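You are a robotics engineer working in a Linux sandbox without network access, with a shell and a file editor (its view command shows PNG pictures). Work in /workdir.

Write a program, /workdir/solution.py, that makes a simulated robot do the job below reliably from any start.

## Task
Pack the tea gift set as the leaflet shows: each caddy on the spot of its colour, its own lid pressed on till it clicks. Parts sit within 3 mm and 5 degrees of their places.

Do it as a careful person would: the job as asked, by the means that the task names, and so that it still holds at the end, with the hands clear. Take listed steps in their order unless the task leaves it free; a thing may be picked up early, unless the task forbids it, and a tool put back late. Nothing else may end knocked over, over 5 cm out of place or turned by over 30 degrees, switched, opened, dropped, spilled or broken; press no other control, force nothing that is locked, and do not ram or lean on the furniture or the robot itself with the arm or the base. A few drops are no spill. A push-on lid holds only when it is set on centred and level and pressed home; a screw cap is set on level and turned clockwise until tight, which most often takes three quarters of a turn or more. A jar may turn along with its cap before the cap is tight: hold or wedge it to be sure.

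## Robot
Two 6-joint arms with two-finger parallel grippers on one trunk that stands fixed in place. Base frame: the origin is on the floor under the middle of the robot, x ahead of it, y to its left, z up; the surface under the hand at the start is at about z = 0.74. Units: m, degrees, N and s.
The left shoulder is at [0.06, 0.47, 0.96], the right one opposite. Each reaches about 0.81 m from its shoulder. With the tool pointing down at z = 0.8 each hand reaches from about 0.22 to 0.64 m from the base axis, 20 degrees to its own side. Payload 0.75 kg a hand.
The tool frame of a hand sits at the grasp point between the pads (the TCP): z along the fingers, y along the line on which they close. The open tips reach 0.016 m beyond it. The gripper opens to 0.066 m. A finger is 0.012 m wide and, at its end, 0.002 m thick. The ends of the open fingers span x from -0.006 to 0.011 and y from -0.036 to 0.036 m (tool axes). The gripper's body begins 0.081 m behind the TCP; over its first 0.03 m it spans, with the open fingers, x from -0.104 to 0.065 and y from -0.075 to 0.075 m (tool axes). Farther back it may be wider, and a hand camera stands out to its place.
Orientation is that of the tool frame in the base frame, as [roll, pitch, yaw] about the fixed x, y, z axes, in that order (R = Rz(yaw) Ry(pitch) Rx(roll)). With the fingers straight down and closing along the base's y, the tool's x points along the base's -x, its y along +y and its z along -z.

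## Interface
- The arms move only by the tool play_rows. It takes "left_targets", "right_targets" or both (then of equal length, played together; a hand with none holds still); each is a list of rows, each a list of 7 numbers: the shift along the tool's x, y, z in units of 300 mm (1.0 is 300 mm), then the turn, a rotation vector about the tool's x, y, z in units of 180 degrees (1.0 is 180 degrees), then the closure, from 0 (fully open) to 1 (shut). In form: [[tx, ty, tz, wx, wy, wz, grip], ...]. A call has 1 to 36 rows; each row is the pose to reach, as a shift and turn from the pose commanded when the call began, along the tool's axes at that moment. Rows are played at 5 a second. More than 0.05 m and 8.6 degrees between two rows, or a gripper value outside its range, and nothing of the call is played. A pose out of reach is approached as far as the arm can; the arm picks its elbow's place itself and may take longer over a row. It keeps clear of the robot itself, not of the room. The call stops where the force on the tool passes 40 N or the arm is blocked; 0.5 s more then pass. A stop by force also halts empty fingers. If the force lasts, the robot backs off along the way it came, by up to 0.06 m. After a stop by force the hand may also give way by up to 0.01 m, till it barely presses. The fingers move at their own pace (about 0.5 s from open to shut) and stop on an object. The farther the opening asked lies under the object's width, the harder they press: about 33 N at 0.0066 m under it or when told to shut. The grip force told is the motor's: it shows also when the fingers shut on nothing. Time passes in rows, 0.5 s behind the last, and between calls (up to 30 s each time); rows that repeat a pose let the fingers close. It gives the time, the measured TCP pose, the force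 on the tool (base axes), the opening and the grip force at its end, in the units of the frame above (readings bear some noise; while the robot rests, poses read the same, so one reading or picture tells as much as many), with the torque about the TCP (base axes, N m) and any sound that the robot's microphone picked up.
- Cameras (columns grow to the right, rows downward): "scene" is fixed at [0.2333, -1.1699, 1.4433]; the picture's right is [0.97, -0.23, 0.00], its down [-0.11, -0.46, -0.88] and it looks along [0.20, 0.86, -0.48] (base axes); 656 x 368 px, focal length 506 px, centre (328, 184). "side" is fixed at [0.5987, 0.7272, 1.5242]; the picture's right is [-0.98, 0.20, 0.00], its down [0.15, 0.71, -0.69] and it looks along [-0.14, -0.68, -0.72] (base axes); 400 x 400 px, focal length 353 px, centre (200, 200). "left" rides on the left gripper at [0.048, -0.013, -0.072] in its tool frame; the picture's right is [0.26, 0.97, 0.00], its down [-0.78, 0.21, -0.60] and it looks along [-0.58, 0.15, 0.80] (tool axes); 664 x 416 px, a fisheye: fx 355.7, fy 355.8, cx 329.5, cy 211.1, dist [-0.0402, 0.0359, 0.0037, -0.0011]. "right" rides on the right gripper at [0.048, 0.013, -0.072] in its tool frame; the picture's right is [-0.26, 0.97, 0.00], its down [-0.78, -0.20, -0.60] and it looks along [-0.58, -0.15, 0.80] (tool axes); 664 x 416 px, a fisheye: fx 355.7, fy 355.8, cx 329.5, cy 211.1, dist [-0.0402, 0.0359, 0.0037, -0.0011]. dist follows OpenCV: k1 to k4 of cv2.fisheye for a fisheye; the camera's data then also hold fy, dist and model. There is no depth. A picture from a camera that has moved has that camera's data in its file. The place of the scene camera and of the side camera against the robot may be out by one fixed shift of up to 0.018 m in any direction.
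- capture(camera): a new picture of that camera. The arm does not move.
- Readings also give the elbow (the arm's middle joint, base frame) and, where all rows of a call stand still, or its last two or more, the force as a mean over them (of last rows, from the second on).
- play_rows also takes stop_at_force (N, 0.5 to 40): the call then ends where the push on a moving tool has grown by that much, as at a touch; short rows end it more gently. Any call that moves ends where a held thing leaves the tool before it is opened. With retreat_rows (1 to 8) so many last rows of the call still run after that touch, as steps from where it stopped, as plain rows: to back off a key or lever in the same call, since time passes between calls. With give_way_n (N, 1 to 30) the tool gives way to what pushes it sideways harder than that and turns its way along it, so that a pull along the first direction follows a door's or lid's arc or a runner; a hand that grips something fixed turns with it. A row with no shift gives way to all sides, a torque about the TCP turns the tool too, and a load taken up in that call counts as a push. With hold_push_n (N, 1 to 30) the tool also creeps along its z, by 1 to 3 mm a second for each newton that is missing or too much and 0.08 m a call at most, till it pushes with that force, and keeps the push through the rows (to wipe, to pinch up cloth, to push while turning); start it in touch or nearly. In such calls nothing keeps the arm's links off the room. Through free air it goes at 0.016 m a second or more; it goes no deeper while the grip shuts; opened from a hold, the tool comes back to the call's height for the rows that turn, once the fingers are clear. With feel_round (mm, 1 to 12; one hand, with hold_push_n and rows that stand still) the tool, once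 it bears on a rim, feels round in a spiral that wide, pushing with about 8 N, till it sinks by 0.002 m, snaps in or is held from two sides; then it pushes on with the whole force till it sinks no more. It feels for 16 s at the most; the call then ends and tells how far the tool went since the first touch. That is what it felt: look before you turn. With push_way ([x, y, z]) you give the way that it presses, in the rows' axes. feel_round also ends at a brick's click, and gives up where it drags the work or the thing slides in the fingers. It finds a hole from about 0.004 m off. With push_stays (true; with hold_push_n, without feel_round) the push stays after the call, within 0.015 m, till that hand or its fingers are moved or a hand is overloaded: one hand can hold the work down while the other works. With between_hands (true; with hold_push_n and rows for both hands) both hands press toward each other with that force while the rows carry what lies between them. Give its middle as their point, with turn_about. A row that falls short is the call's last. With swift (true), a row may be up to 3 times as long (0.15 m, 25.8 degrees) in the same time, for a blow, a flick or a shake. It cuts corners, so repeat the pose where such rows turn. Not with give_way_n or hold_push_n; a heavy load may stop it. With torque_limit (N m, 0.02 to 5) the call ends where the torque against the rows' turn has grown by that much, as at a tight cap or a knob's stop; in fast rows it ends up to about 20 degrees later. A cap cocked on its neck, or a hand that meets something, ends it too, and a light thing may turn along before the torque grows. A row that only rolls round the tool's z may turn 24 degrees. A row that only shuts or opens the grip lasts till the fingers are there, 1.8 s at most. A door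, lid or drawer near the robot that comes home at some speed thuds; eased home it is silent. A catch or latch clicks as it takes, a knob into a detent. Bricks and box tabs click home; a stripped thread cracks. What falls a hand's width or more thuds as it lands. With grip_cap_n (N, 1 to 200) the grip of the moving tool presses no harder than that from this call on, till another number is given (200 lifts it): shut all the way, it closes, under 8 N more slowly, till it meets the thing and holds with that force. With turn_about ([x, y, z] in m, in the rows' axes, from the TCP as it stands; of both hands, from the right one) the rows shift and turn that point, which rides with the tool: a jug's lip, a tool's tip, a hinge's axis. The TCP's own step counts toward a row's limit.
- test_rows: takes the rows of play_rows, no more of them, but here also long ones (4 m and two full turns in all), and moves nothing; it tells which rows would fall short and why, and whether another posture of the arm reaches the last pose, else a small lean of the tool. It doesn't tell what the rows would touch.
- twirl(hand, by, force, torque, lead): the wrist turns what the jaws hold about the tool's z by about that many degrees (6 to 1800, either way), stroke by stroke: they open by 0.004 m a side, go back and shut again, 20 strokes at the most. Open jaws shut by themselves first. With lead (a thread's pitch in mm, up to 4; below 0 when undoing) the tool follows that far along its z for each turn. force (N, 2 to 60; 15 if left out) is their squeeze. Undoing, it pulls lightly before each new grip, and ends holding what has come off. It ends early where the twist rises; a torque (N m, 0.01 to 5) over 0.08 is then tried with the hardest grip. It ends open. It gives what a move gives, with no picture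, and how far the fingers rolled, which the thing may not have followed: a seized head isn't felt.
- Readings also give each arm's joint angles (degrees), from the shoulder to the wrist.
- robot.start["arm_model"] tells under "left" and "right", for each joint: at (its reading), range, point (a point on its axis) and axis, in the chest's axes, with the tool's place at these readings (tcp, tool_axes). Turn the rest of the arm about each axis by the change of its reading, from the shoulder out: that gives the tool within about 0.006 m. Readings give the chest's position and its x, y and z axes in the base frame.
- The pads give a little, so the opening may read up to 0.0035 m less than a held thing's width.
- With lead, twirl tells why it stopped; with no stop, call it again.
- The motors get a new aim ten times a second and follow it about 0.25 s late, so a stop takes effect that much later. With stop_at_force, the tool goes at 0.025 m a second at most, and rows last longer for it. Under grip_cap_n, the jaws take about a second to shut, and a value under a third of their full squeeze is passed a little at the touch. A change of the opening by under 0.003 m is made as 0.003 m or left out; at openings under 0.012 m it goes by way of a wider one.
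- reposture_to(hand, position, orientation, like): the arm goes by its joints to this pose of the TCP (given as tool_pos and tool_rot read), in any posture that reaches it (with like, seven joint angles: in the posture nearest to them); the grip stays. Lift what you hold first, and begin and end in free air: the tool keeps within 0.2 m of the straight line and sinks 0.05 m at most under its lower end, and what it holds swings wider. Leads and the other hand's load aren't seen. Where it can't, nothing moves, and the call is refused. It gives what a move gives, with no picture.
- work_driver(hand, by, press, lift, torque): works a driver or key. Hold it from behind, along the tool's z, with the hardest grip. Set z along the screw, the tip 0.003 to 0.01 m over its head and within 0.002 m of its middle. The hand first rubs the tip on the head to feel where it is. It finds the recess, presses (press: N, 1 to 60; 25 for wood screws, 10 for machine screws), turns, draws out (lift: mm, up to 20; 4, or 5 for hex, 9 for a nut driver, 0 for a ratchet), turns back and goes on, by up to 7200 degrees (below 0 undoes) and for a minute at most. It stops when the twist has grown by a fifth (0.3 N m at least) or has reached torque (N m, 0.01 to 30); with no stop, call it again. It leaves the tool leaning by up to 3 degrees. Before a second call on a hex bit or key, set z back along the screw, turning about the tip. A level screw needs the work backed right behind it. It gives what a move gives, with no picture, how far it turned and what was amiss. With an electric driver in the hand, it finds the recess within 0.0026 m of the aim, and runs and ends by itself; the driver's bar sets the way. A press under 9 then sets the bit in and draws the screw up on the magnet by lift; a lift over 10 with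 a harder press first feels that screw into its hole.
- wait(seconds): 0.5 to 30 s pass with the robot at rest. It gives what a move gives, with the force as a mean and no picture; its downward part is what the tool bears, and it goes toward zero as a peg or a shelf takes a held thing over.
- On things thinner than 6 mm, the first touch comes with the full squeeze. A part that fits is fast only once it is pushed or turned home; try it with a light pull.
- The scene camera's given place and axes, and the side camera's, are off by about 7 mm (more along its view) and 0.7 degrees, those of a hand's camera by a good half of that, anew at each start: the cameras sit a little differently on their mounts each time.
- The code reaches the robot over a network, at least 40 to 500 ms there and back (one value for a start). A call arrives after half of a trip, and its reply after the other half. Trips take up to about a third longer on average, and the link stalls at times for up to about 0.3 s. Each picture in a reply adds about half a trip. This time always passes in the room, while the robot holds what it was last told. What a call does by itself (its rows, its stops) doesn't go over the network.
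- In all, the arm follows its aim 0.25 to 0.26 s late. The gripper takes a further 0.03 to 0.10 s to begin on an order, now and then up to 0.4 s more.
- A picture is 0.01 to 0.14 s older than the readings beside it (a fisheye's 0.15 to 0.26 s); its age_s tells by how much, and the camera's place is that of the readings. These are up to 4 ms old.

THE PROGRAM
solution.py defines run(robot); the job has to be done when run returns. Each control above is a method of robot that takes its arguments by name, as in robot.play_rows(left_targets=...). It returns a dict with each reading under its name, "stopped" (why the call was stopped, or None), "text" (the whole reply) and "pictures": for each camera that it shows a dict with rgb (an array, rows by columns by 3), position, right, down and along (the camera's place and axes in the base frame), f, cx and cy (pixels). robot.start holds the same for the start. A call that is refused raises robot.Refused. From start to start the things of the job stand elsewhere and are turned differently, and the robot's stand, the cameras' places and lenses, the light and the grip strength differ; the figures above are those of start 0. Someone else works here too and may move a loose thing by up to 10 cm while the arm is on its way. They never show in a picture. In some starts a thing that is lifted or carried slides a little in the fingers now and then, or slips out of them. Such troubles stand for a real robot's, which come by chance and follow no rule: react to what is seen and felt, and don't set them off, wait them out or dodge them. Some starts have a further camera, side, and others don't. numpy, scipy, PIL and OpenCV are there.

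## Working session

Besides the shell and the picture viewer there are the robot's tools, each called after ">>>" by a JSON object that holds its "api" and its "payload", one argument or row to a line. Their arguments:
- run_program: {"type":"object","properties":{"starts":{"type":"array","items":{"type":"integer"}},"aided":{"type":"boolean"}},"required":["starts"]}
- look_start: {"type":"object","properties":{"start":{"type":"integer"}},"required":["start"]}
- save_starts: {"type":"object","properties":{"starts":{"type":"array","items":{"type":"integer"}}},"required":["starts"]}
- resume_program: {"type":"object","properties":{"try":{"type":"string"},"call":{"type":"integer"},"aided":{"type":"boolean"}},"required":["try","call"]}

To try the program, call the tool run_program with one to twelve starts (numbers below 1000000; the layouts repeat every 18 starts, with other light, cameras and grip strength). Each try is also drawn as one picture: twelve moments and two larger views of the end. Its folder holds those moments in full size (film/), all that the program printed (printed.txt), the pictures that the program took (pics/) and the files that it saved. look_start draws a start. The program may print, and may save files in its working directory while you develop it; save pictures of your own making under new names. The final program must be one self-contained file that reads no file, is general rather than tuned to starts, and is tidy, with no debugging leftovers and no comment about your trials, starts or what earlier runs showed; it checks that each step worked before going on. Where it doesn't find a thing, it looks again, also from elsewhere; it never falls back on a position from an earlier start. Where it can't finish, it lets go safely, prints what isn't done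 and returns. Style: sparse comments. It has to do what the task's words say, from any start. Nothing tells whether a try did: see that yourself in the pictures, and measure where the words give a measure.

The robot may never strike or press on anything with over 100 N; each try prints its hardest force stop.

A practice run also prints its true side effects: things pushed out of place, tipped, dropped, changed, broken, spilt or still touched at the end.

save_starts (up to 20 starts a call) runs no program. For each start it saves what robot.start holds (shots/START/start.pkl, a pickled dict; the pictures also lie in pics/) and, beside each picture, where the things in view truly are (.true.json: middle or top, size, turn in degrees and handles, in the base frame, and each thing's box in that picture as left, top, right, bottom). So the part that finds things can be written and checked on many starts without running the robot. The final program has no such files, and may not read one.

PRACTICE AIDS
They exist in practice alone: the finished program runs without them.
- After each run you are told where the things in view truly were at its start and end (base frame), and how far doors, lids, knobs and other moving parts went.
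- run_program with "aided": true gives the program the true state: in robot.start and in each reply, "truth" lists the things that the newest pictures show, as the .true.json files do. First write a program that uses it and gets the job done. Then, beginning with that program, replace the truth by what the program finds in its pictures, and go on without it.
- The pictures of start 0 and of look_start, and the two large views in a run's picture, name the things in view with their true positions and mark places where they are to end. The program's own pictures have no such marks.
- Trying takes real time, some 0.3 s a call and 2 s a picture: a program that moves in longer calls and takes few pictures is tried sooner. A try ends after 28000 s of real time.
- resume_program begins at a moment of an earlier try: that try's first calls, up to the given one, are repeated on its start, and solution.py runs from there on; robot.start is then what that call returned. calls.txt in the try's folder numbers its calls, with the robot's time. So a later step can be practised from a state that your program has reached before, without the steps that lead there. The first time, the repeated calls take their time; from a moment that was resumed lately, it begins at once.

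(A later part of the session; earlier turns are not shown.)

View /workdir/v/r.png

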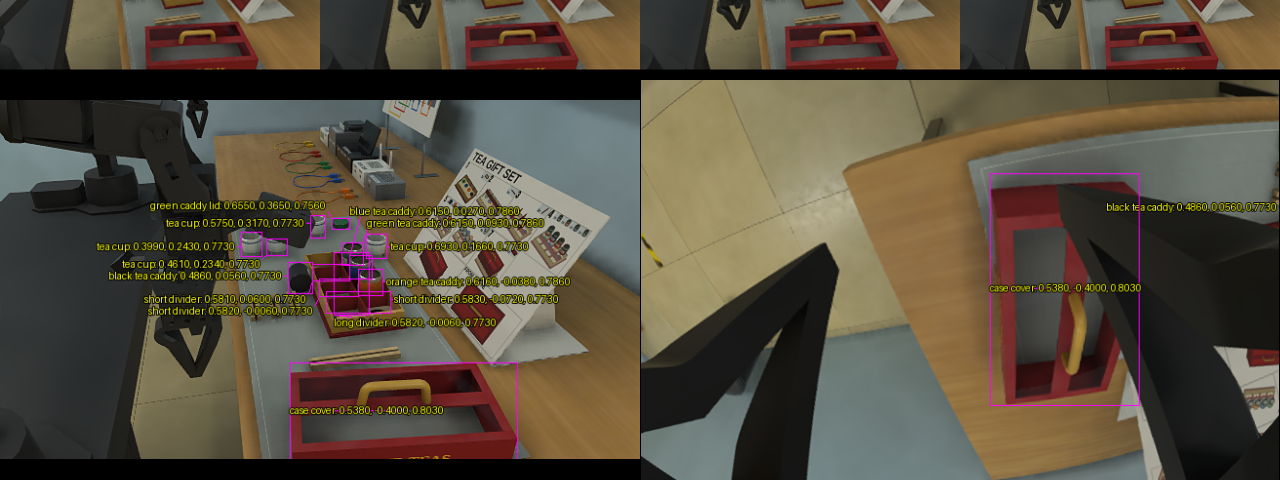

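>>> {"api": "run_program", "payload": {
  "starts": [4075,5012,5016,5017,5018,5019,5020,5021,5023,5025,5029,5031]
}}

```text
start 4075: the program ran to its end; ended at 1390 s after 626 calls; force stops 0; side effects: none; picture: runs/033_start4075/film.png
truly, at the start (base frame, m): long divider middle [0.535, -0.32, 0.765], turned 0.0 degrees; short divider middle [0.38, -0.12, 0.765], turned -90.0 degrees; short divider middle [0.42, -0.12, 0.765], turned -90.0 degrees; short divider middle [0.46, -0.12, 0.765], turned -90.0 degrees; green tea caddy middle [0.655, 0.18, 0.778], turned -90.0 degrees; tea cup middle [0.667, 0.08, 0.773], turned 178.0 degrees; blue tea caddy middle [0.647, 0.344, 0.775], turned -85.0 degrees; tea cup middle [0.575, 0.095, 0.773], turned -90.0 degrees; orange tea caddy middle [0.469, 0.016, 0.778], turned 156.0 degrees; tea cup middle [0.443, 0.108, 0.773], turned -90.0 degrees; black tea caddy middle [0.357, 0.191, 0.778], turned 90.0 degrees; tea cup middle [0.366, 0.086, 0.773], turned -36.0 degrees; case cover middle [0.587, -0.532, 0.803], turned 113.0 degrees; green caddy lid middle [0.692, 0.262, 0.756], turned -159.0 degrees; blue caddy lid middle [0.546, 0.235, 0.756], turned 57.0 degrees; orange caddy lid middle [0.471, 0.254, 0.756], turned 7.0 degrees
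truly, at the end (base frame, m): long divider middle [0.588, -0.121, 0.773], turned 90.0 degrees; short divider middle [0.588, -0.186, 0.773], turned -180.0 degrees; short divider middle [0.588, -0.121, 0.773], turned -180.0 degrees; short divider middle [0.587, -0.055, 0.773], turned -180.0 degrees; green tea caddy middle [0.621, -0.021, 0.786], turned -178.0 degrees; tea cup middle [0.556, -0.088, 0.781], turned 178.0 degrees; blue tea caddy middle [0.622, -0.087, 0.786], turned -129.0 degrees; tea cup middle [0.556, -0.022, 0.781], turned -104.0 degrees; orange tea caddy middle [0.623, -0.152, 0.786], turned 157.0 degrees; tea cup middle [0.556, -0.153, 0.781], turned -104.0 degrees; black tea caddy middle [0.622, -0.218, 0.786], turned 75.0 degrees; tea cup middle [0.556, -0.219, 0.781], turned -51.0 degrees; case cover middle [0.588, -0.121, 0.811], turned -90.0 degrees; green caddy lid middle [0.621, -0.021, 0.812], turned 157.0 degrees; blue caddy lid middle [0.622, -0.087, 0.812], turned 28.0 degrees; orange caddy lid middle [0.623, -0.152, 0.812], turned -22.0 degrees

start 5012: the program ran to its end; ended at 1393 s after 604 calls; force stops 0; side effects: none; picture: runs/033_start5012/film.png
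truly, at the start (base frame, m): long divider middle [0.485, -0.22, 0.765], turned 0.0 degrees; short divider middle [0.33, -0.02, 0.765], turned -90.0 degrees; short divider middle [0.37, -0.02, 0.765], turned -90.0 degrees; short divider middle [0.41, -0.02, 0.765], turned -90.0 degrees; green tea caddy middle [0.635, 0.263, 0.778], turned -73.0 degrees; tea cup middle [0.605, 0.195, 0.773], turned -90.0 degrees; blue tea caddy middle [0.458, 0.275, 0.778], turned -116.0 degrees; tea cup middle [0.541, 0.364, 0.773], turned -176.0 degrees; orange tea caddy middle [0.312, 0.444, 0.775], turned -44.0 degrees; tea cup middle [0.431, 0.474, 0.764], turned 17.0 degrees; black tea caddy middle [0.343, 0.247, 0.778], turned 153.0 degrees; tea cup middle [0.364, 0.164, 0.773], turned -139.0 degrees; case cover middle [0.546, -0.396, 0.803], turned -173.0 degrees; green caddy lid middle [0.658, 0.352, 0.756], turned -133.0 degrees; blue caddy lid middle [0.524, 0.446, 0.752], turned 165.0 degrees; orange caddy lid middle [0.473, 0.194, 0.756], turned 153.0 degrees
truly, at the end (base frame, m): long divider middle [0.539, -0.019, 0.773], turned 90.0 degrees; short divider middle [0.539, -0.085, 0.773], turned 180.0 degrees; short divider middle [0.539, 0.047, 0.773], turned 0.0 degrees; short divider middle [0.539, -0.019, 0.773], turned 180.0 degrees; green tea caddy middle [0.572, 0.079, 0.786], turned -102.0 degrees; tea cup middle [0.506, 0.014, 0.781], turned -100.0 degrees; blue tea caddy middle [0.572, 0.013, 0.786], turned 110.0 degrees; tea cup middle [0.507, 0.079, 0.781], turned 155.0 degrees; orange tea caddy middle [0.572, -0.051, 0.786], turned -134.0 degrees; tea cup middle [0.506, -0.118, 0.781], turned -46.0 degrees; black tea caddy middle [0.572, -0.118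, 0.786], turned 122.0 degrees; tea cup middle [0.506, -0.051, 0.781], turned 132.0 degrees; case cover middle [0.538, -0.02, 0.811], turned -90.0 degrees; green caddy lid middle [0.572, 0.079, 0.812], turned -147.0 degrees; blue caddy lid middle [0.572, 0.013, 0.812], turned 61.0 degrees; orange caddy lid middle [0.572, -0.051, 0.812], turned -127.0 degrees

start 5016: the program ran to its end; ended at 1139 s after 584 calls; force stops 0; side effects: none; picture: runs/033_start5016/film.png
truly, at the start (base frame, m): long divider middle [0.485, -0.22, 0.765], turned 0.0 degrees; short divider middle [0.33, -0.02, 0.765], turned -90.0 degrees; short divider middle [0.37, -0.02, 0.765], turned -90.0 degrees; short divider middle [0.41, -0.02, 0.765], turned -90.0 degrees; green tea caddy middle [0.656, 0.356, 0.778], turned 60.0 degrees; tea cup middle [0.61, 0.45, 0.765], turned -96.0 degrees; blue tea caddy middle [0.553, 0.289, 0.778], turned 54.0 degrees; tea cup middle [0.527, 0.185, 0.773], turned -102.0 degrees; orange tea caddy middle [0.452, 0.265, 0.778], turned -33.0 degrees; tea cup middle [0.414, 0.173, 0.773], turned -118.0 degrees; black tea caddy middle [0.326, 0.263, 0.778], turned 17.0 degrees; tea cup middle [0.325, 0.18, 0.773], turned 154.0 degrees; case cover middle [0.536, -0.415, 0.803], turned -42.0 degrees; green caddy lid middle [0.505, 0.442, 0.753], turned 28.0 degrees; blue caddy lid middle [0.525, 0.365, 0.756], turned 90.0 degrees; orange caddy lid middle [0.421, 0.388, 0.756], turned -86.0 degrees
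truly, at the end (base frame, m): long divider middle [0.54, -0.02, 0.773], turned 90.0 degrees; short divider middle [0.539, -0.086, 0.773], turned 180.0 degrees; short divider middle [0.54, 0.046, 0.773], turned 0.0 degrees; short divider middle [0.54, -0.019, 0.773], turned 180.0 degrees; green tea caddy middle [0.573, 0.079, 0.786], turned 29.0 degrees; tea cup middle [0.507, -0.119, 0.781], turned -156.0 degrees; blue tea caddy middle [0.573, 0.013, 0.786], turned -66.0 degrees; tea cup middle [0.507, 0.013, 0.781], turned -117.0 degrees; orange tea caddy middle [0.572, -0.051, 0.786], turned -64.0 degrees; tea cup middle [0.507, -0.052, 0.781], turned -29.0 degrees; black tea caddy middle [0.572, -0.119, 0.786], turned 5.0 degrees; tea cup middle [0.507, 0.079, 0.781], turned 154.0 degrees; case cover middle [0.54, -0.02, 0.811], turned 90.0 degrees; green caddy lid middle [0.573, 0.079, 0.812], turned -63.0 degrees; blue caddy lid middle [0.573, 0.013, 0.812], turned -31.0 degrees; orange caddy lid middle [0.572, -0.051, 0.812], turned -42.0 degrees

start 5017: the program ran to its end; ended at 1248 s after 623 calls; force stops 0; side effects: none; picture: runs/033_start5017/film.png
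truly, at the start (base frame, m): long divider middle [0.485, -0.22, 0.765], turned 0.0 degrees; short divider middle [0.33, -0.02, 0.765], turned -90.0 degrees; short divider middle [0.37, -0.02, 0.765], turned -90.0 degrees; short divider middle [0.41, -0.02, 0.765], turned -90.0 degrees; green tea caddy middle [0.56, 0.265, 0.778], turned 151.0 degrees; tea cup middle [0.658, 0.287, 0.773], turned 82.0 degrees; blue tea caddy middle [0.324, 0.376, 0.778], turned -159.0 degrees; tea cup middle [0.489, 0.19, 0.773], turned -92.0 degrees; orange tea caddy middle [0.413, 0.428, 0.778], turned 84.0 degrees; tea cup middle [0.41, 0.117, 0.773], turned -18.0 degrees; black tea caddy middle [0.336, 0.275, 0.778], turned -15.0 degrees; tea cup middle [0.346, 0.199, 0.773], turned -29.0 degrees; case cover middle [0.466, -0.427, 0.803], turned -59.0 degrees; green caddy lid middle [0.641, 0.181, 0.756], turned 68.0 degrees; blue caddy lid middle [0.53, 0.41, 0.756], turned -104.0 degrees; orange caddy lid middle [0.62, 0.449, 0.752], turned -151.0 degrees
truly, at the end (base frame, m): long divider middle [0.539, -0.019, 0.773], turned 90.0 degrees; short divider middle [0.539, -0.086, 0.773], turned 180.0 degrees; short divider middle [0.538, 0.047, 0.773], turned 0.0 degrees; short divider middle [0.539, -0.019, 0.773], turned -180.0 degrees; green tea caddy middle [0.572, 0.079, 0.786], turned 121.0 degrees; tea cup middle [0.506, -0.118, 0.781], turned 37.0 degrees; blue tea caddy middle [0.571, 0.014, 0.786], turned 97.0 degrees; tea cup middle [0.507, -0.052, 0.781], turned -137.0 degrees; orange tea caddy middle [0.573, -0.051, 0.786], turned 25.0 degrees; tea cup middle [0.507, 0.013, 0.781], turned -18.0 degrees; black tea caddy middle [0.572, -0.117, 0.786], turned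 -62.0 degrees; tea cup middle [0.507, 0.08, 0.781], turned -30.0 degrees; case cover middle [0.539, -0.02, 0.811], turned 90.0 degrees; green caddy lid middle [0.572, 0.079, 0.812], turned 67.0 degrees; blue caddy lid middle [0.571, 0.014, 0.812], turned 121.0 degrees; orange caddy lid middle [0.573, -0.051, 0.812], turned 89.0 degrees

start 5018: the program ran to its end; ended at 1548 s after 637 calls; force stops 0; side effects: none; picture: runs/033_start5018/film.png
truly, at the start (base frame, m): long divider middle [0.485, -0.22, 0.765], turned 0.0 degrees; short divider middle [0.33, -0.02, 0.765], turned -90.0 degrees; short divider middle [0.37, -0.02, 0.765], turned -90.0 degrees; short divider middle [0.41, -0.02, 0.765], turned -90.0 degrees; green tea caddy middle [0.641, 0.274, 0.778], turned -20.0 degrees; tea cup middle [0.53, 0.45, 0.764], turned 21.0 degrees; blue tea caddy middle [0.452, 0.21, 0.778], turned 71.0 degrees; tea cup middle [0.551, 0.18, 0.773], turned 14.0 degrees; orange tea caddy middle [0.417, 0.451, 0.774], turned 65.0 degrees; tea cup middle [0.362, 0.308, 0.773], turned 159.0 degrees; black tea caddy middle [0.368, 0.16, 0.778], turned 21.0 degrees; tea cup middle [0.454, 0.297, 0.773], turned 86.0 degrees; case cover middle [0.541, -0.379, 0.803], turned -165.0 degrees; green caddy lid middle [0.657, 0.418, 0.754], turned -88.0 degrees; blue caddy lid middle [0.538, 0.25, 0.756], turned 1.0 degrees; orange caddy lid middle [0.445, 0.365, 0.756], turned 90.0 degrees
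truly, at the end (base frame, m): long divider middle [0.539, -0.02, 0.773], turned 90.0 degrees; short divider middle [0.539, -0.086, 0.773], turned 180.0 degrees; short divider middle [0.539, 0.046, 0.773], turned 0.0 degrees; short divider middle [0.539, -0.02, 0.773], turned 180.0 degrees; green tea caddy middle [0.573, 0.078, 0.786], turned -49.0 degrees; tea cup middle [0.507, -0.119, 0.781], turned -41.0 degrees; blue tea caddy middle [0.571, 0.013, 0.786], turned 161.0 degrees; tea cup middle [0.507, 0.012, 0.781], turned -1.0 degrees; orange tea caddy middle [0.574, -0.053, 0.786], turned -10.0 degrees; tea cup middle [0.507, -0.054, 0.781], turned -141.0 degrees; black tea caddy middle [0.573, -0.118, 0.786], turned 6.0 degrees; tea cup middle [0.507, 0.079, 0.781], turned 67.0 degrees; case cover middle [0.539, -0.021, 0.811], turned -90.0 degrees; green caddy lid middle [0.573, 0.078, 0.812], turned -135.0 degrees; blue caddy lid middle [0.571, 0.013, 0.812], turned 76.0 degrees; orange caddy lid middle [0.574, -0.053, 0.812], turned 119.0 degrees

start 5019: the program ran to its end; ended at 1234 s after 640 calls; force stops 0; side effects: none; picture: runs/033_start5019/film.png
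truly, at the start (base frame, m): long divider middle [0.485, -0.22, 0.765], turned 0.0 degrees; short divider middle [0.33, -0.02, 0.765], turned -90.0 degrees; short divider middle [0.37, -0.02, 0.765], turned -90.0 degrees; short divider middle [0.41, -0.02, 0.765], turned -90.0 degrees; green tea caddy middle [0.626, 0.309, 0.778], turned 163.0 degrees; tea cup middle [0.605, 0.195, 0.773], turned -90.0 degrees; blue tea caddy middle [0.45, 0.285, 0.778], turned -174.0 degrees; tea cup middle [0.6, 0.474, 0.764], turned -10.0 degrees; orange tea caddy middle [0.309, 0.127, 0.778], turned 97.0 degrees; tea cup middle [0.445, 0.195, 0.773], turned -90.0 degrees; black tea caddy middle [0.351, 0.301, 0.778], turned -6.0 degrees; tea cup middle [0.365, 0.195, 0.773], turned -90.0 degrees; case cover middle [0.584, -0.363, 0.803], turned 176.0 degrees; green caddy lid middle [0.624, 0.392, 0.756], turned -88.0 degrees; blue caddy lid middle [0.525, 0.365, 0.756], turned 90.0 degrees; orange caddy lid middle [0.524, 0.219, 0.756], turned -157.0 degrees
truly, at the end (base frame, m): long divider middle [0.539, -0.021, 0.773], turned 90.0 degrees; short divider middle [0.538, -0.087, 0.773], turned 180.0 degrees; short divider middle [0.539, 0.045, 0.773], turned 0.0 degrees; short divider middle [0.538, -0.021, 0.773], turned 180.0 degrees; green tea caddy middle [0.574, 0.076, 0.786], turned 133.0 degrees; tea cup middle [0.507, -0.054, 0.781], turned -106.0 degrees; blue tea caddy middle [0.572, 0.012, 0.786], turned -99.0 degrees; tea cup middle [0.505, -0.12, 0.781], turned -135.0 degrees; orange tea caddy middle [0.572, -0.054, 0.786], turned 67.0 degrees; tea cup middle [0.507, 0.011, 0.781], turned -75.0 degrees; black tea caddy middle [0.572, -0.119, 0.786],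 turned -51.0 degrees; tea cup middle [0.506, 0.078, 0.781], turned -90.0 degrees; case cover middle [0.538, -0.022, 0.811], turned -90.0 degrees; green caddy lid middle [0.574, 0.076, 0.812], turned -119.0 degrees; blue caddy lid middle [0.572, 0.012, 0.812], turned 149.0 degrees; orange caddy lid middle [0.572, -0.054, 0.812], turned -83.0 degrees

start 5020: the program ran to its end; ended at 1102 s after 566 calls; force stops 0; side effects: none; picture: runs/033_start5020/film.png
truly, at the start (base frame, m): long divider middle [0.535, -0.22, 0.765], turned 0.0 degrees; short divider middle [0.38, -0.02, 0.765], turned -90.0 degrees; short divider middle [0.42, -0.02, 0.765], turned -90.0 degrees; short divider middle [0.46, -0.02, 0.765], turned -90.0 degrees; green tea caddy middle [0.688, 0.271, 0.778], turned -74.0 degrees; tea cup middle [0.575, 0.317, 0.773], turned -65.0 degrees; blue tea caddy middle [0.554, 0.446, 0.774], turned -139.0 degrees; tea cup middle [0.693, 0.166, 0.773], turned 19.0 degrees; orange tea caddy middle [0.486, 0.205, 0.778], turned -95.0 degrees; tea cup middle [0.407, 0.123, 0.773], turned 32.0 degrees; black tea caddy middle [0.641, 0.448, 0.774], turned 34.0 degrees; tea cup middle [0.399, 0.243, 0.773], turned -140.0 degrees; case cover middle [0.538, -0.4, 0.803], turned 172.0 degrees; green caddy lid middle [0.655, 0.365, 0.756], turned 90.0 degrees; blue caddy lid middle [0.383, 0.435, 0.755], turned 96.0 degrees; orange caddy lid middle [0.493, 0.335, 0.756], turned 128.0 degrees
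truly, at the end (base frame, m): long divider middle [0.589, -0.021, 0.773], turned 90.0 degrees; short divider middle [0.589, -0.086, 0.773], turned 180.0 degrees; short divider middle [0.589, 0.045, 0.773], turned 0.0 degrees; short divider middle [0.589, -0.021, 0.773], turned 180.0 degrees; green tea caddy middle [0.623, 0.078, 0.786], turned -104.0 degrees; tea cup middle [0.556, -0.12, 0.781], turned -110.0 degrees; blue tea caddy middle [0.622, 0.011, 0.786], turned 72.0 degrees; tea cup middle [0.556, -0.054, 0.781], turned 4.0 degrees; orange tea caddy middle [0.622, -0.053, 0.786], turned -124.0 degrees; tea cup middle [0.557, 0.012, 0.781], turned 1.0 degrees; black tea caddy middle [0.621, -0.12, 0.786], turned -55.0 degrees; tea cup middle [0.557, 0.078, 0.781], turned -125.0 degrees; case cover middle [0.589, -0.021, 0.811], turned -90.0 degrees; green caddy lid middle [0.623, 0.078, 0.812], turned 105.0 degrees; blue caddy lid middle [0.622, 0.011, 0.812], turned -40.0 degrees; orange caddy lid middle [0.622, -0.053, 0.812], turned 69.0 degrees

start 5021: the program ran to its end; ended at 1179 s after 612 calls; force stops 0; side effects: none; picture: runs/033_start5021/film.png
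truly, at the start (base frame, m): long divider middle [0.535, -0.17, 0.765], turned 0.0 degrees; short divider middle [0.38, 0.03, 0.765], turned -90.0 degrees; short divider middle [0.42, 0.03, 0.765], turned -90.0 degrees; short divider middle [0.46, 0.03, 0.765], turned -90.0 degrees; green tea caddy middle [0.535, 0.245, 0.778], turned -109.0 degrees; tea cup middle [0.669, 0.286, 0.773], turned -15.0 degrees; blue tea caddy middle [0.575, 0.33, 0.778], turned -90.0 degrees; tea cup middle [0.368, 0.166, 0.773], turned 103.0 degrees; orange tea caddy middle [0.483, 0.323, 0.778], turned -162.0 degrees; tea cup middle [0.471, 0.532, 0.764], turned 179.0 degrees; black tea caddy middle [0.363, 0.356, 0.778], turned 161.0 degrees; tea cup middle [0.415, 0.245, 0.773], turned -90.0 degrees; case cover middle [0.507, -0.379, 0.803], turned -136.0 degrees; green caddy lid middle [0.594, 0.423, 0.756], turned 71.0 degrees; blue caddy lid middle [0.695, 0.487, 0.753], turned -35.0 degrees; orange caddy lid middle [0.506, 0.405, 0.756], turned 58.0 degrees
truly, at the end (base frame, m): long divider middle [0.589, 0.03, 0.773], turned 91.0 degrees; short divider middle [0.589, 0.096, 0.773], turned 1.0 degrees; short divider middle [0.59, -0.036, 0.773], turned -180.0 degrees; short divider middle [0.589, 0.03, 0.773], turned 1.0 degrees; green tea caddy middle [0.622, 0.129, 0.786], turned -109.0 degrees; tea cup middle [0.557, -0.069, 0.781], turned -74.0 degrees; blue tea caddy middle [0.622, 0.064, 0.786], turned -30.0 degrees; tea cup middle [0.557, -0.002, 0.781], turned 14.0 degrees; orange tea caddy middle [0.623, -0.003, 0.786], turned 94.0 degrees; tea cup middle [0.556, 0.128, 0.781], turned -41.0 degrees; black tea caddy middle [0.623, -0.068, 0.786], turned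 117.0 degrees; tea cup middle [0.557, 0.063, 0.781], turned -75.0 degrees; case cover middle [0.589, 0.03, 0.811], turned -89.0 degrees; green caddy lid middle [0.622, 0.129, 0.812], turned 43.0 degrees; blue caddy lid middle [0.622, 0.064, 0.812], turned -96.0 degrees; orange caddy lid middle [0.623, -0.003, 0.812], turned -75.0 degrees

start 5023: the program ran to its end; ended at 1546 s after 655 calls; force stops 0; side effects: none; picture: runs/033_start5023/film.png
truly, at the start (base frame, m): long divider middle [0.485, -0.27, 0.765], turned 0.0 degrees; short divider middle [0.33, -0.07, 0.765], turned -90.0 degrees; short divider middle [0.37, -0.07, 0.765], turned -90.0 degrees; short divider middle [0.41, -0.07, 0.765], turned -90.0 degrees; green tea caddy middle [0.445, 0.267, 0.778], turned 146.0 degrees; tea cup middle [0.603, 0.164, 0.773], turned 12.0 degrees; blue tea caddy middle [0.679, 0.299, 0.775], turned -165.0 degrees; tea cup middle [0.399, 0.438, 0.763], turned -15.0 degrees; orange tea caddy middle [0.441, 0.151, 0.778], turned -26.0 degrees; tea cup middle [0.381, 0.043, 0.773], turned 75.0 degrees; black tea caddy middle [0.321, 0.222, 0.778], turned -15.0 degrees; tea cup middle [0.345, -0.186, 0.773], turned 54.0 degrees; case cover middle [0.518, -0.457, 0.803], turned 172.0 degrees; green caddy lid middle [0.534, 0.313, 0.756], turned -122.0 degrees; blue caddy lid middle [0.466, 0.4, 0.752], turned -1.0 degrees; orange caddy lid middle [0.579, 0.395, 0.753], turned 111.0 degrees
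truly, at the end (base frame, m): long divider middle [0.539, -0.07, 0.773], turned 90.0 degrees; short divider middle [0.538, -0.136, 0.773], turned 180.0 degrees; short divider middle [0.539, -0.07, 0.773], turned 180.0 degrees; short divider middle [0.539, -0.004, 0.773], turned 180.0 degrees; green tea caddy middle [0.573, 0.029, 0.786], turned -44.0 degrees; tea cup middle [0.506, 0.028, 0.781], turned -2.0 degrees; blue tea caddy middle [0.573, -0.036, 0.786], turned 163.0 degrees; tea cup middle [0.506, -0.169, 0.781], turned -150.0 degrees; orange tea caddy middle [0.573, -0.102, 0.786], turned -28.0 degrees; tea cup middle [0.506, -0.036, 0.781], turned 61.0 degrees; black tea caddy middle [0.572, -0.169, 0.786], turned -30.0 degrees; tea cup middle [0.505, -0.103, 0.781], turned -168.0 degrees; case cover middle [0.538, -0.07, 0.811], turned -90.0 degrees; green caddy lid middle [0.573, 0.029, 0.812], turned 179.0 degrees; blue caddy lid middle [0.573, -0.036, 0.812], turned -125.0 degrees; orange caddy lid middle [0.573, -0.102, 0.812], turned -41.0 degrees

start 5025: the program ran to its end; ended at 1208 s after 480 calls; force stops 0; side effects: none; picture: runs/033_start5025/film.png
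truly, at the start (base frame, m): long divider middle [0.535, -0.22, 0.765], turned 0.0 degrees; short divider middle [0.38, -0.02, 0.765], turned -90.0 degrees; short divider middle [0.42, -0.02, 0.765], turned -90.0 degrees; short divider middle [0.46, -0.02, 0.765], turned -90.0 degrees; green tea caddy middle [0.692, 0.453, 0.773], turned -26.0 degrees; tea cup middle [0.764, 0.34, 0.763], turned -106.0 degrees; blue tea caddy middle [0.605, 0.446, 0.774], turned -66.0 degrees; tea cup middle [0.642, 0.176, 0.773], turned 141.0 degrees; orange tea caddy middle [0.491, 0.296, 0.778], turned 14.0 degrees; tea cup middle [0.36, 0.16, 0.773], turned -115.0 degrees; black tea caddy middle [0.574, 0.275, 0.778], turned -62.0 degrees; tea cup middle [0.377, 0.263, 0.773], turned 159.0 degrees; case cover middle [0.527, -0.434, 0.803], turned -74.0 degrees; green caddy lid middle [0.657, 0.262, 0.756], turned 3.0 degrees; blue caddy lid middle [0.442, 0.107, 0.756], turned -39.0 degrees; orange caddy lid middle [0.468, 0.399, 0.756], turned 165.0 degrees
truly, at the end (base frame, m): long divider middle [0.588, -0.021, 0.773], turned 90.0 degrees; short divider middle [0.587, -0.087, 0.773], turned 180.0 degrees; short divider middle [0.588, 0.045, 0.773], turned 0.0 degrees; short divider middle [0.588, -0.021, 0.773], turned 179.0 degrees; green tea caddy middle [0.622, 0.078, 0.786], turned -88.0 degrees; tea cup middle [0.764, 0.34, 0.763], turned -106.0 degrees; blue tea caddy middle [0.62, 0.014, 0.786], turned 158.0 degrees; tea cup middle [0.642, 0.176, 0.773], turned 141.0 degrees; orange tea caddy middle [0.621, -0.054, 0.786], turned -32.0 degrees; tea cup middle [0.36, 0.16, 0.773], turned -115.0 degrees; black tea caddy middle [0.621, -0.12, 0.786], turned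 -109.0 degrees; tea cup middle [0.377, 0.263, 0.773], turned 159.0 degrees; case cover middle [0.527, -0.434, 0.803], turned -74.0 degrees; green caddy lid middle [0.622, 0.078, 0.812], turned -28.0 degrees; blue caddy lid middle [0.62, 0.014, 0.812], turned -115.0 degrees; orange caddy lid middle [0.621, -0.054, 0.812], turned 94.0 degrees
Stopped: there is no way to pack the blue caddy. Not packed: blue caddy, black lid, cup, cup, cup, cup, cover.

start 5029: the program ran to its end; ended at 1262 s after 530 calls; force stops 0; side effects: none; picture: runs/033_start5029/film.png
truly, at the start (base frame, m): long divider middle [0.535, -0.32, 0.765], turned 0.0 degrees; short divider middle [0.38, -0.12, 0.765], turned -90.0 degrees; short divider middle [0.42, -0.12, 0.765], turned -90.0 degrees; short divider middle [0.46, -0.12, 0.765], turned -90.0 degrees; green tea caddy middle [0.655, 0.18, 0.778], turned -90.0 degrees; tea cup middle [0.667, 0.08, 0.773], turned 178.0 degrees; blue tea caddy middle [0.647, 0.344, 0.775], turned -85.0 degrees; tea cup middle [0.575, 0.095, 0.773], turned -90.0 degrees; orange tea caddy middle [0.469, 0.016, 0.778], turned 156.0 degrees; tea cup middle [0.443, 0.108, 0.773], turned -90.0 degrees; black tea caddy middle [0.357, 0.191, 0.778], turned 90.0 degrees; tea cup middle [0.366, 0.086, 0.773], turned -36.0 degrees; case cover middle [0.587, -0.532, 0.803], turned 113.0 degrees; green caddy lid middle [0.692, 0.262, 0.756], turned -159.0 degrees; blue caddy lid middle [0.546, 0.235, 0.756], turned 57.0 degrees; orange caddy lid middle [0.471, 0.254, 0.756], turned 7.0 degrees
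truly, at the end (base frame, m): long divider middle [0.587, -0.121, 0.773], turned 90.0 degrees; short divider middle [0.587, -0.187, 0.773], turned -180.0 degrees; short divider middle [0.587, -0.121, 0.773], turned -180.0 degrees; short divider middle [0.587, -0.055, 0.773], turned -180.0 degrees; green tea caddy middle [0.621, -0.022, 0.786], turned -150.0 degrees; tea cup middle [0.555, -0.088, 0.781], turned 178.0 degrees; blue tea caddy middle [0.621, -0.087, 0.786], turned -129.0 degrees; tea cup middle [0.555, -0.023, 0.781], turned -105.0 degrees; orange tea caddy middle [0.62, -0.153, 0.786], turned 157.0 degrees; tea cup middle [0.555, -0.154, 0.781], turned -104.0 degrees; black tea caddy middle [0.621, -0.22, 0.786], turned 75.0 degrees; tea cup middle [0.554, -0.22, 0.781], turned -51.0 degrees; case cover middle [0.587, -0.122, 0.811], turned -90.0 degrees; green caddy lid middle [0.621, -0.022, 0.812], turned 157.0 degrees; blue caddy lid middle [0.621, -0.087, 0.812], turned 28.0 degrees; orange caddy lid middle [0.62, -0.153, 0.812], turned -22.0 degrees

start 5031: the program ran to its end; ended at 1220 s after 596 calls; force stops 0; side effects: none; picture: runs/033_start5031/film.png
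truly, at the start (base frame, m): long divider middle [0.485, -0.22, 0.765], turned 0.0 degrees; short divider middle [0.33, -0.02, 0.765], turned -90.0 degrees; short divider middle [0.37, -0.02, 0.765], turned -90.0 degrees; short divider middle [0.41, -0.02, 0.765], turned -90.0 degrees; green tea caddy middle [0.593, 0.291, 0.778], turned 87.0 degrees; tea cup middle [0.631, 0.169, 0.773], turned -163.0 degrees; blue tea caddy middle [0.516, 0.316, 0.778], turned -173.0 degrees; tea cup middle [0.553, 0.482, 0.763], turned 3.0 degrees; orange tea caddy middle [0.366, 0.12, 0.778], turned 5.0 degrees; tea cup middle [0.507, 0.175, 0.773], turned 66.0 degrees; black tea caddy middle [0.399, 0.428, 0.778], turned 6.0 degrees; tea cup middle [0.448, 0.356, 0.773], turned 93.0 degrees; case cover middle [0.524, -0.356, 0.803], turned -20.0 degrees; green caddy lid middle [0.647, 0.381, 0.756], turned -159.0 degrees; blue caddy lid middle [0.352, 0.289, 0.756], turned 25.0 degrees; orange caddy lid middle [0.471, 0.439, 0.754], turned -164.0 degrees
truly, at the end (base frame, m): long divider middle [0.538, -0.02, 0.773], turned 90.0 degrees; short divider middle [0.537, -0.086, 0.773], turned 180.0 degrees; short divider middle [0.537, 0.046, 0.773], turned 0.0 degrees; short divider middle [0.537, -0.021, 0.773], turned 180.0 degrees; green tea caddy middle [0.571, 0.079, 0.786], turned 57.0 degrees; tea cup middle [0.505, -0.053, 0.781], turned -178.0 degrees; blue tea caddy middle [0.571, 0.013, 0.786], turned -93.0 degrees; tea cup middle [0.504, -0.119, 0.781], turned -110.0 degrees; orange tea caddy middle [0.571, -0.053, 0.786], turned -11.0 degrees; tea cup middle [0.504, 0.013, 0.781], turned 51.0 degrees; black tea caddy middle [0.57, -0.119, 0.786], turned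 -53.0 degrees; tea cup middle [0.505, 0.078, 0.781], turned 62.0 degrees; case cover middle [0.537, -0.021, 0.811], turned 90.0 degrees; green caddy lid middle [0.571, 0.079, 0.812], turned 171.0 degrees; blue caddy lid middle [0.571, 0.013, 0.812], turned 86.0 degrees; orange caddy lid middle [0.571, -0.053, 0.812], turned 59.0 degrees
```

```bash
cd /workdir; mkdir -p bak/src_m; cp src/* bak/src_m/ 2>/dev/null; wc -l src/*.py; cat src/j_job.py
```

```text
   103 src/a_geom.py
   156 src/b_shape.py
   254 src/c_vision.py
   130 src/d_models.py
   283 src/e_arm.py
   203 src/f_world.py
   205 src/g_search.py
   367 src/h_plan.py
   239 src/i_skills.py
   187 src/j_job.py
   331 src/k_hands.py
   182 src/old_vision.py
    28 src/p0_palette.py
  2668 total


# ---------------------------------------------------------------- the job

class Place(Frame):
    """Where a thing of a kind belongs, and the thing that was packed there."""

    def __init__(self, kind, parent, x, y, z, yaw=0):
        super().__init__(pose(np.multiply([x, y, z], MM), rot_z(yaw)), parent)
        self.kind, self.thing, self.failures = kind, None, 0

    @property
    def filled(self):
        return self.thing is not None and self.thing.packed is self

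    @property
    def allowed(self):
        """How far off the thing may sit."""
        return min(2.0 + 0.2 * self.failures, 2.7) * MM


class Packer(Handler):
    def __init__(self, robot):
        super().__init__(robot)
        self.steps = []

    def read_tray(self):
        """Lays out the leaflet's steps, each a list of places."""
        rows = [(1.5 - k) * PITCH for k in range(4)]
        caddies = [Place(CADDIES[colour], self.tray, ROW, y, FLOOR) for colour, y in zip(self.colours, rows)]
        self.steps = [[Place(LONG, self.tray, 0, 0, FLOOR, 90)],
                      [Place(SHORT, self.tray, 0, y, FLOOR) for y in (-PITCH, 0, PITCH)],
                      caddies,
                      [Place(LIDS[place.kind.colour], place, 0, 0, 47.5) for place in caddies],
                      [Place(CUP, self.tray, -ROW, y, FLOOR) for y in rows[::-1]],
                      [Place(COVER, self.tray, 0, 0, FLOOR, 90)]]

    def unfilled(self):
        return [place for step in self.steps for place in step if not place.filled]

    def sits(self, thing, place):
        """Whether the thing is in its place; where that is in doubt, it is looked at again."""
        eyes = sorted(self.arms, key=lambda arm: norm(arm.shoulder - thing.centre))
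        for eye in (None, *eyes):
            if eye and self.vantage(eye, thing):
                self.loosen(thing, self.leeway(thing, 3))
                self.look(eye)
            _, up, turn = misplacement(thing, place)
            if thing.share > 0.45 and abs(up) < 3 * MM and turn < 4:
                self.level(thing, place.world[2, 3])
                if misplacement(thing, place)[0] < place.allowed:
                    return True
        thing.lost = thing.share < 0.3
        return False

    def uncover(self):
        """A cover that lies loose on or by the tray is put back, so that the packed things can be seen."""
        for cover in self.all("cover"):
            near = norm(cover.centre - self.tray.centre) < 0.25 and norm(cover.T[:3, 3] - cover.origin[:3, 3]) > 0.05
            hop = near and not (cover.packed or cover.lost) and Routes(self, cover, cover.origin).best()
            if hop:
                self.transfer(cover, hop, None)

    def audit(self):
        """Looks the packed things over; one that has left its place is loose again."""
        if any(thing.lost for thing in self.things):
            self.search()
        self.uncover()
        places = [place for step in self.steps for place in step if place.filled and place.thing in self.things]
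        # Once there are caddies round them, the dividers are mostly hidden, and they lock one another.
        places = [place for place in places if place.kind.round] or places
        doubtful = set()
        for eye in self.arms:
            if places and self.vantage(eye, self.tray):
                self.jolt(0.5)
                self.look(eye)
                doubtful |= {place for place in places if place.thing.expected > 25 and place.thing.share < 0.3}
        for place in places:
            if place in doubtful or misplacement(place.thing, place)[0] > place.allowed:
                place.thing.expected = place.thing.matched = 0
                place.thing.packed = self.sits(place.thing, place) and place

    def close(self, arm, spot):
        """The held lid has clicked onto the spot's caddy: from now on they are one thing."""
        lid, caddy = arm.held, spot.thing
        self.things.remove(lid)
        self.wanted.update({lid.kind: 0, caddy.kind: 0, CLOSED[lid.kind.colour]: 1})
        caddy.kind = spot.kind = CLOSED[lid.kind.colour]
        caddy.T = inv(arm.hand.T) @ pose([*lid.world[:2, 3], caddy.T[2, 3]])
        caddy.shape, caddy.parent, caddy.packed, arm.held = caddy.kind.shape, arm.hand, False, caddy

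    def transfer(self, thing, hop, target):
        """Takes the thing to the hop's end, or home on the target if one is given; gives the arm that holds it."""
        self.pick(thing, hop)
        arm = self.hand_over(hop.arm, hop.onward) if hop.onward else hop.arm
        self.deliver(arm, target or Frame(hop.target), bool(target))
        if not target:
            self.release(arm, Frame(hop.target))
        return arm

    def make_room(self, thing):
        """Moves a loose neighbour of the thing farther off; tells whether there was one."""
        around = 0.1 + thing.shape.radius
        for other in sorted(self.standing(thing), key=lambda other: norm(other.centre - thing.centre)):
            if other.kind.round and not other.packed and norm(other.centre - thing.centre) < around:
                places = sorted(free_places(self, other)[0], key=lambda place: norm(place - other.centre))
                for place in [place for place in places if norm(place - thing.centre) > around + 0.02][:12:4]:
                    hop = Routes(self, other, pose(place), 0, SPARE / 2).best()
                    if hop:
                        return self.transfer(other, hop, None)
        return False

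    def fetch(self, place):
        """Brings a thing home on the place, by way of others where the grip has to change; gives the arm."""
        kind = place.kind
        target = Frame(pose(place.T[:3, 3]), place.parent.thing) if kind.family == "lid" else place
        for _ in range(6):
            if any(thing.lost for thing in self.things) or kind in self.missing():
                self.search()
            loose = [thing for thing in self.things if thing.kind is kind and not (thing.packed or thing.lost)]
            place.failures += 2 * (not loose)
            must(loose, f"the {kind.name} is not to be seen")
            loose.sort(key=lambda thing: norm(thing.T[:3, 3] - target.world[:3, 3]))
            for thing, spare in itertools.product(loose, (SPARE, 6 * MM)):
                hop = Routes(self, thing, target.world, 0.2 * place.failures, spare).best()
                if hop:
                    arm = self.transfer(thing, hop, target if hop.final else None)
                    if hop.final:
                        return arm
                    break
            else:
                loose[0].lost = not self.make_room(loose[0])
                must(not loose[0].lost, f"there is no way to pack the {kind.name}")
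        raise Trouble(f"the {kind.name} doesn't get to its place")

    def pack(self, place):
        arm, kind = self.fetch(place), place.kind
        place.thing = arm.held
        if kind.family == "lid":
            place.thing.packed, place = place, place.parent
            self.close(arm, place)
        self.release(arm, place, 1.2 * MM if kind.round else np.inf)
        place.thing.packed = self.sits(place.thing, place) and place
        must(place.filled, f"the {place.kind.name} doesn't sit in its place")

    def work(self):
        try:
            self.survey()
        except Trouble:
            self.survey()
        self.read_tray()
        sure = True
        while self.unfilled():
            step = next(step for step in self.steps if not all(place.filled for place in step))
            # The place farthest from both shoulders is hardest to reach past its neighbours, so it comes first.
            place = min((place for place in step if not place.filled),
                        key=lambda place: (place.failures // 3, abs(place.world[1, 3])))
            try:
                self.tidy()
                if not sure:
                    self.audit()
                    sure = True
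                    continue
                self.pack(place)
                sure = [place.kind for place in self.unfilled()] != [COVER]
            except Trouble:
                place.failures, sure = place.failures + 1, False
                if place.failures > 7:
                    raise

    def finish(self):
        try:
            self.tidy()
            for arm in self.arms:
                self.park(arm)
        except Trouble as trouble:
            print("The hands may not be clear:", trouble)


def run(robot):
    packer = Packer(robot)
    try:
        packer.work()
    except Exception as trouble:
        undone = ", ".join(place.kind.name for place in packer.unfilled()) or "the whole set"
        print(f"Stopped: {trouble}. Not packed: {undone}.")
    packer.finish()
```

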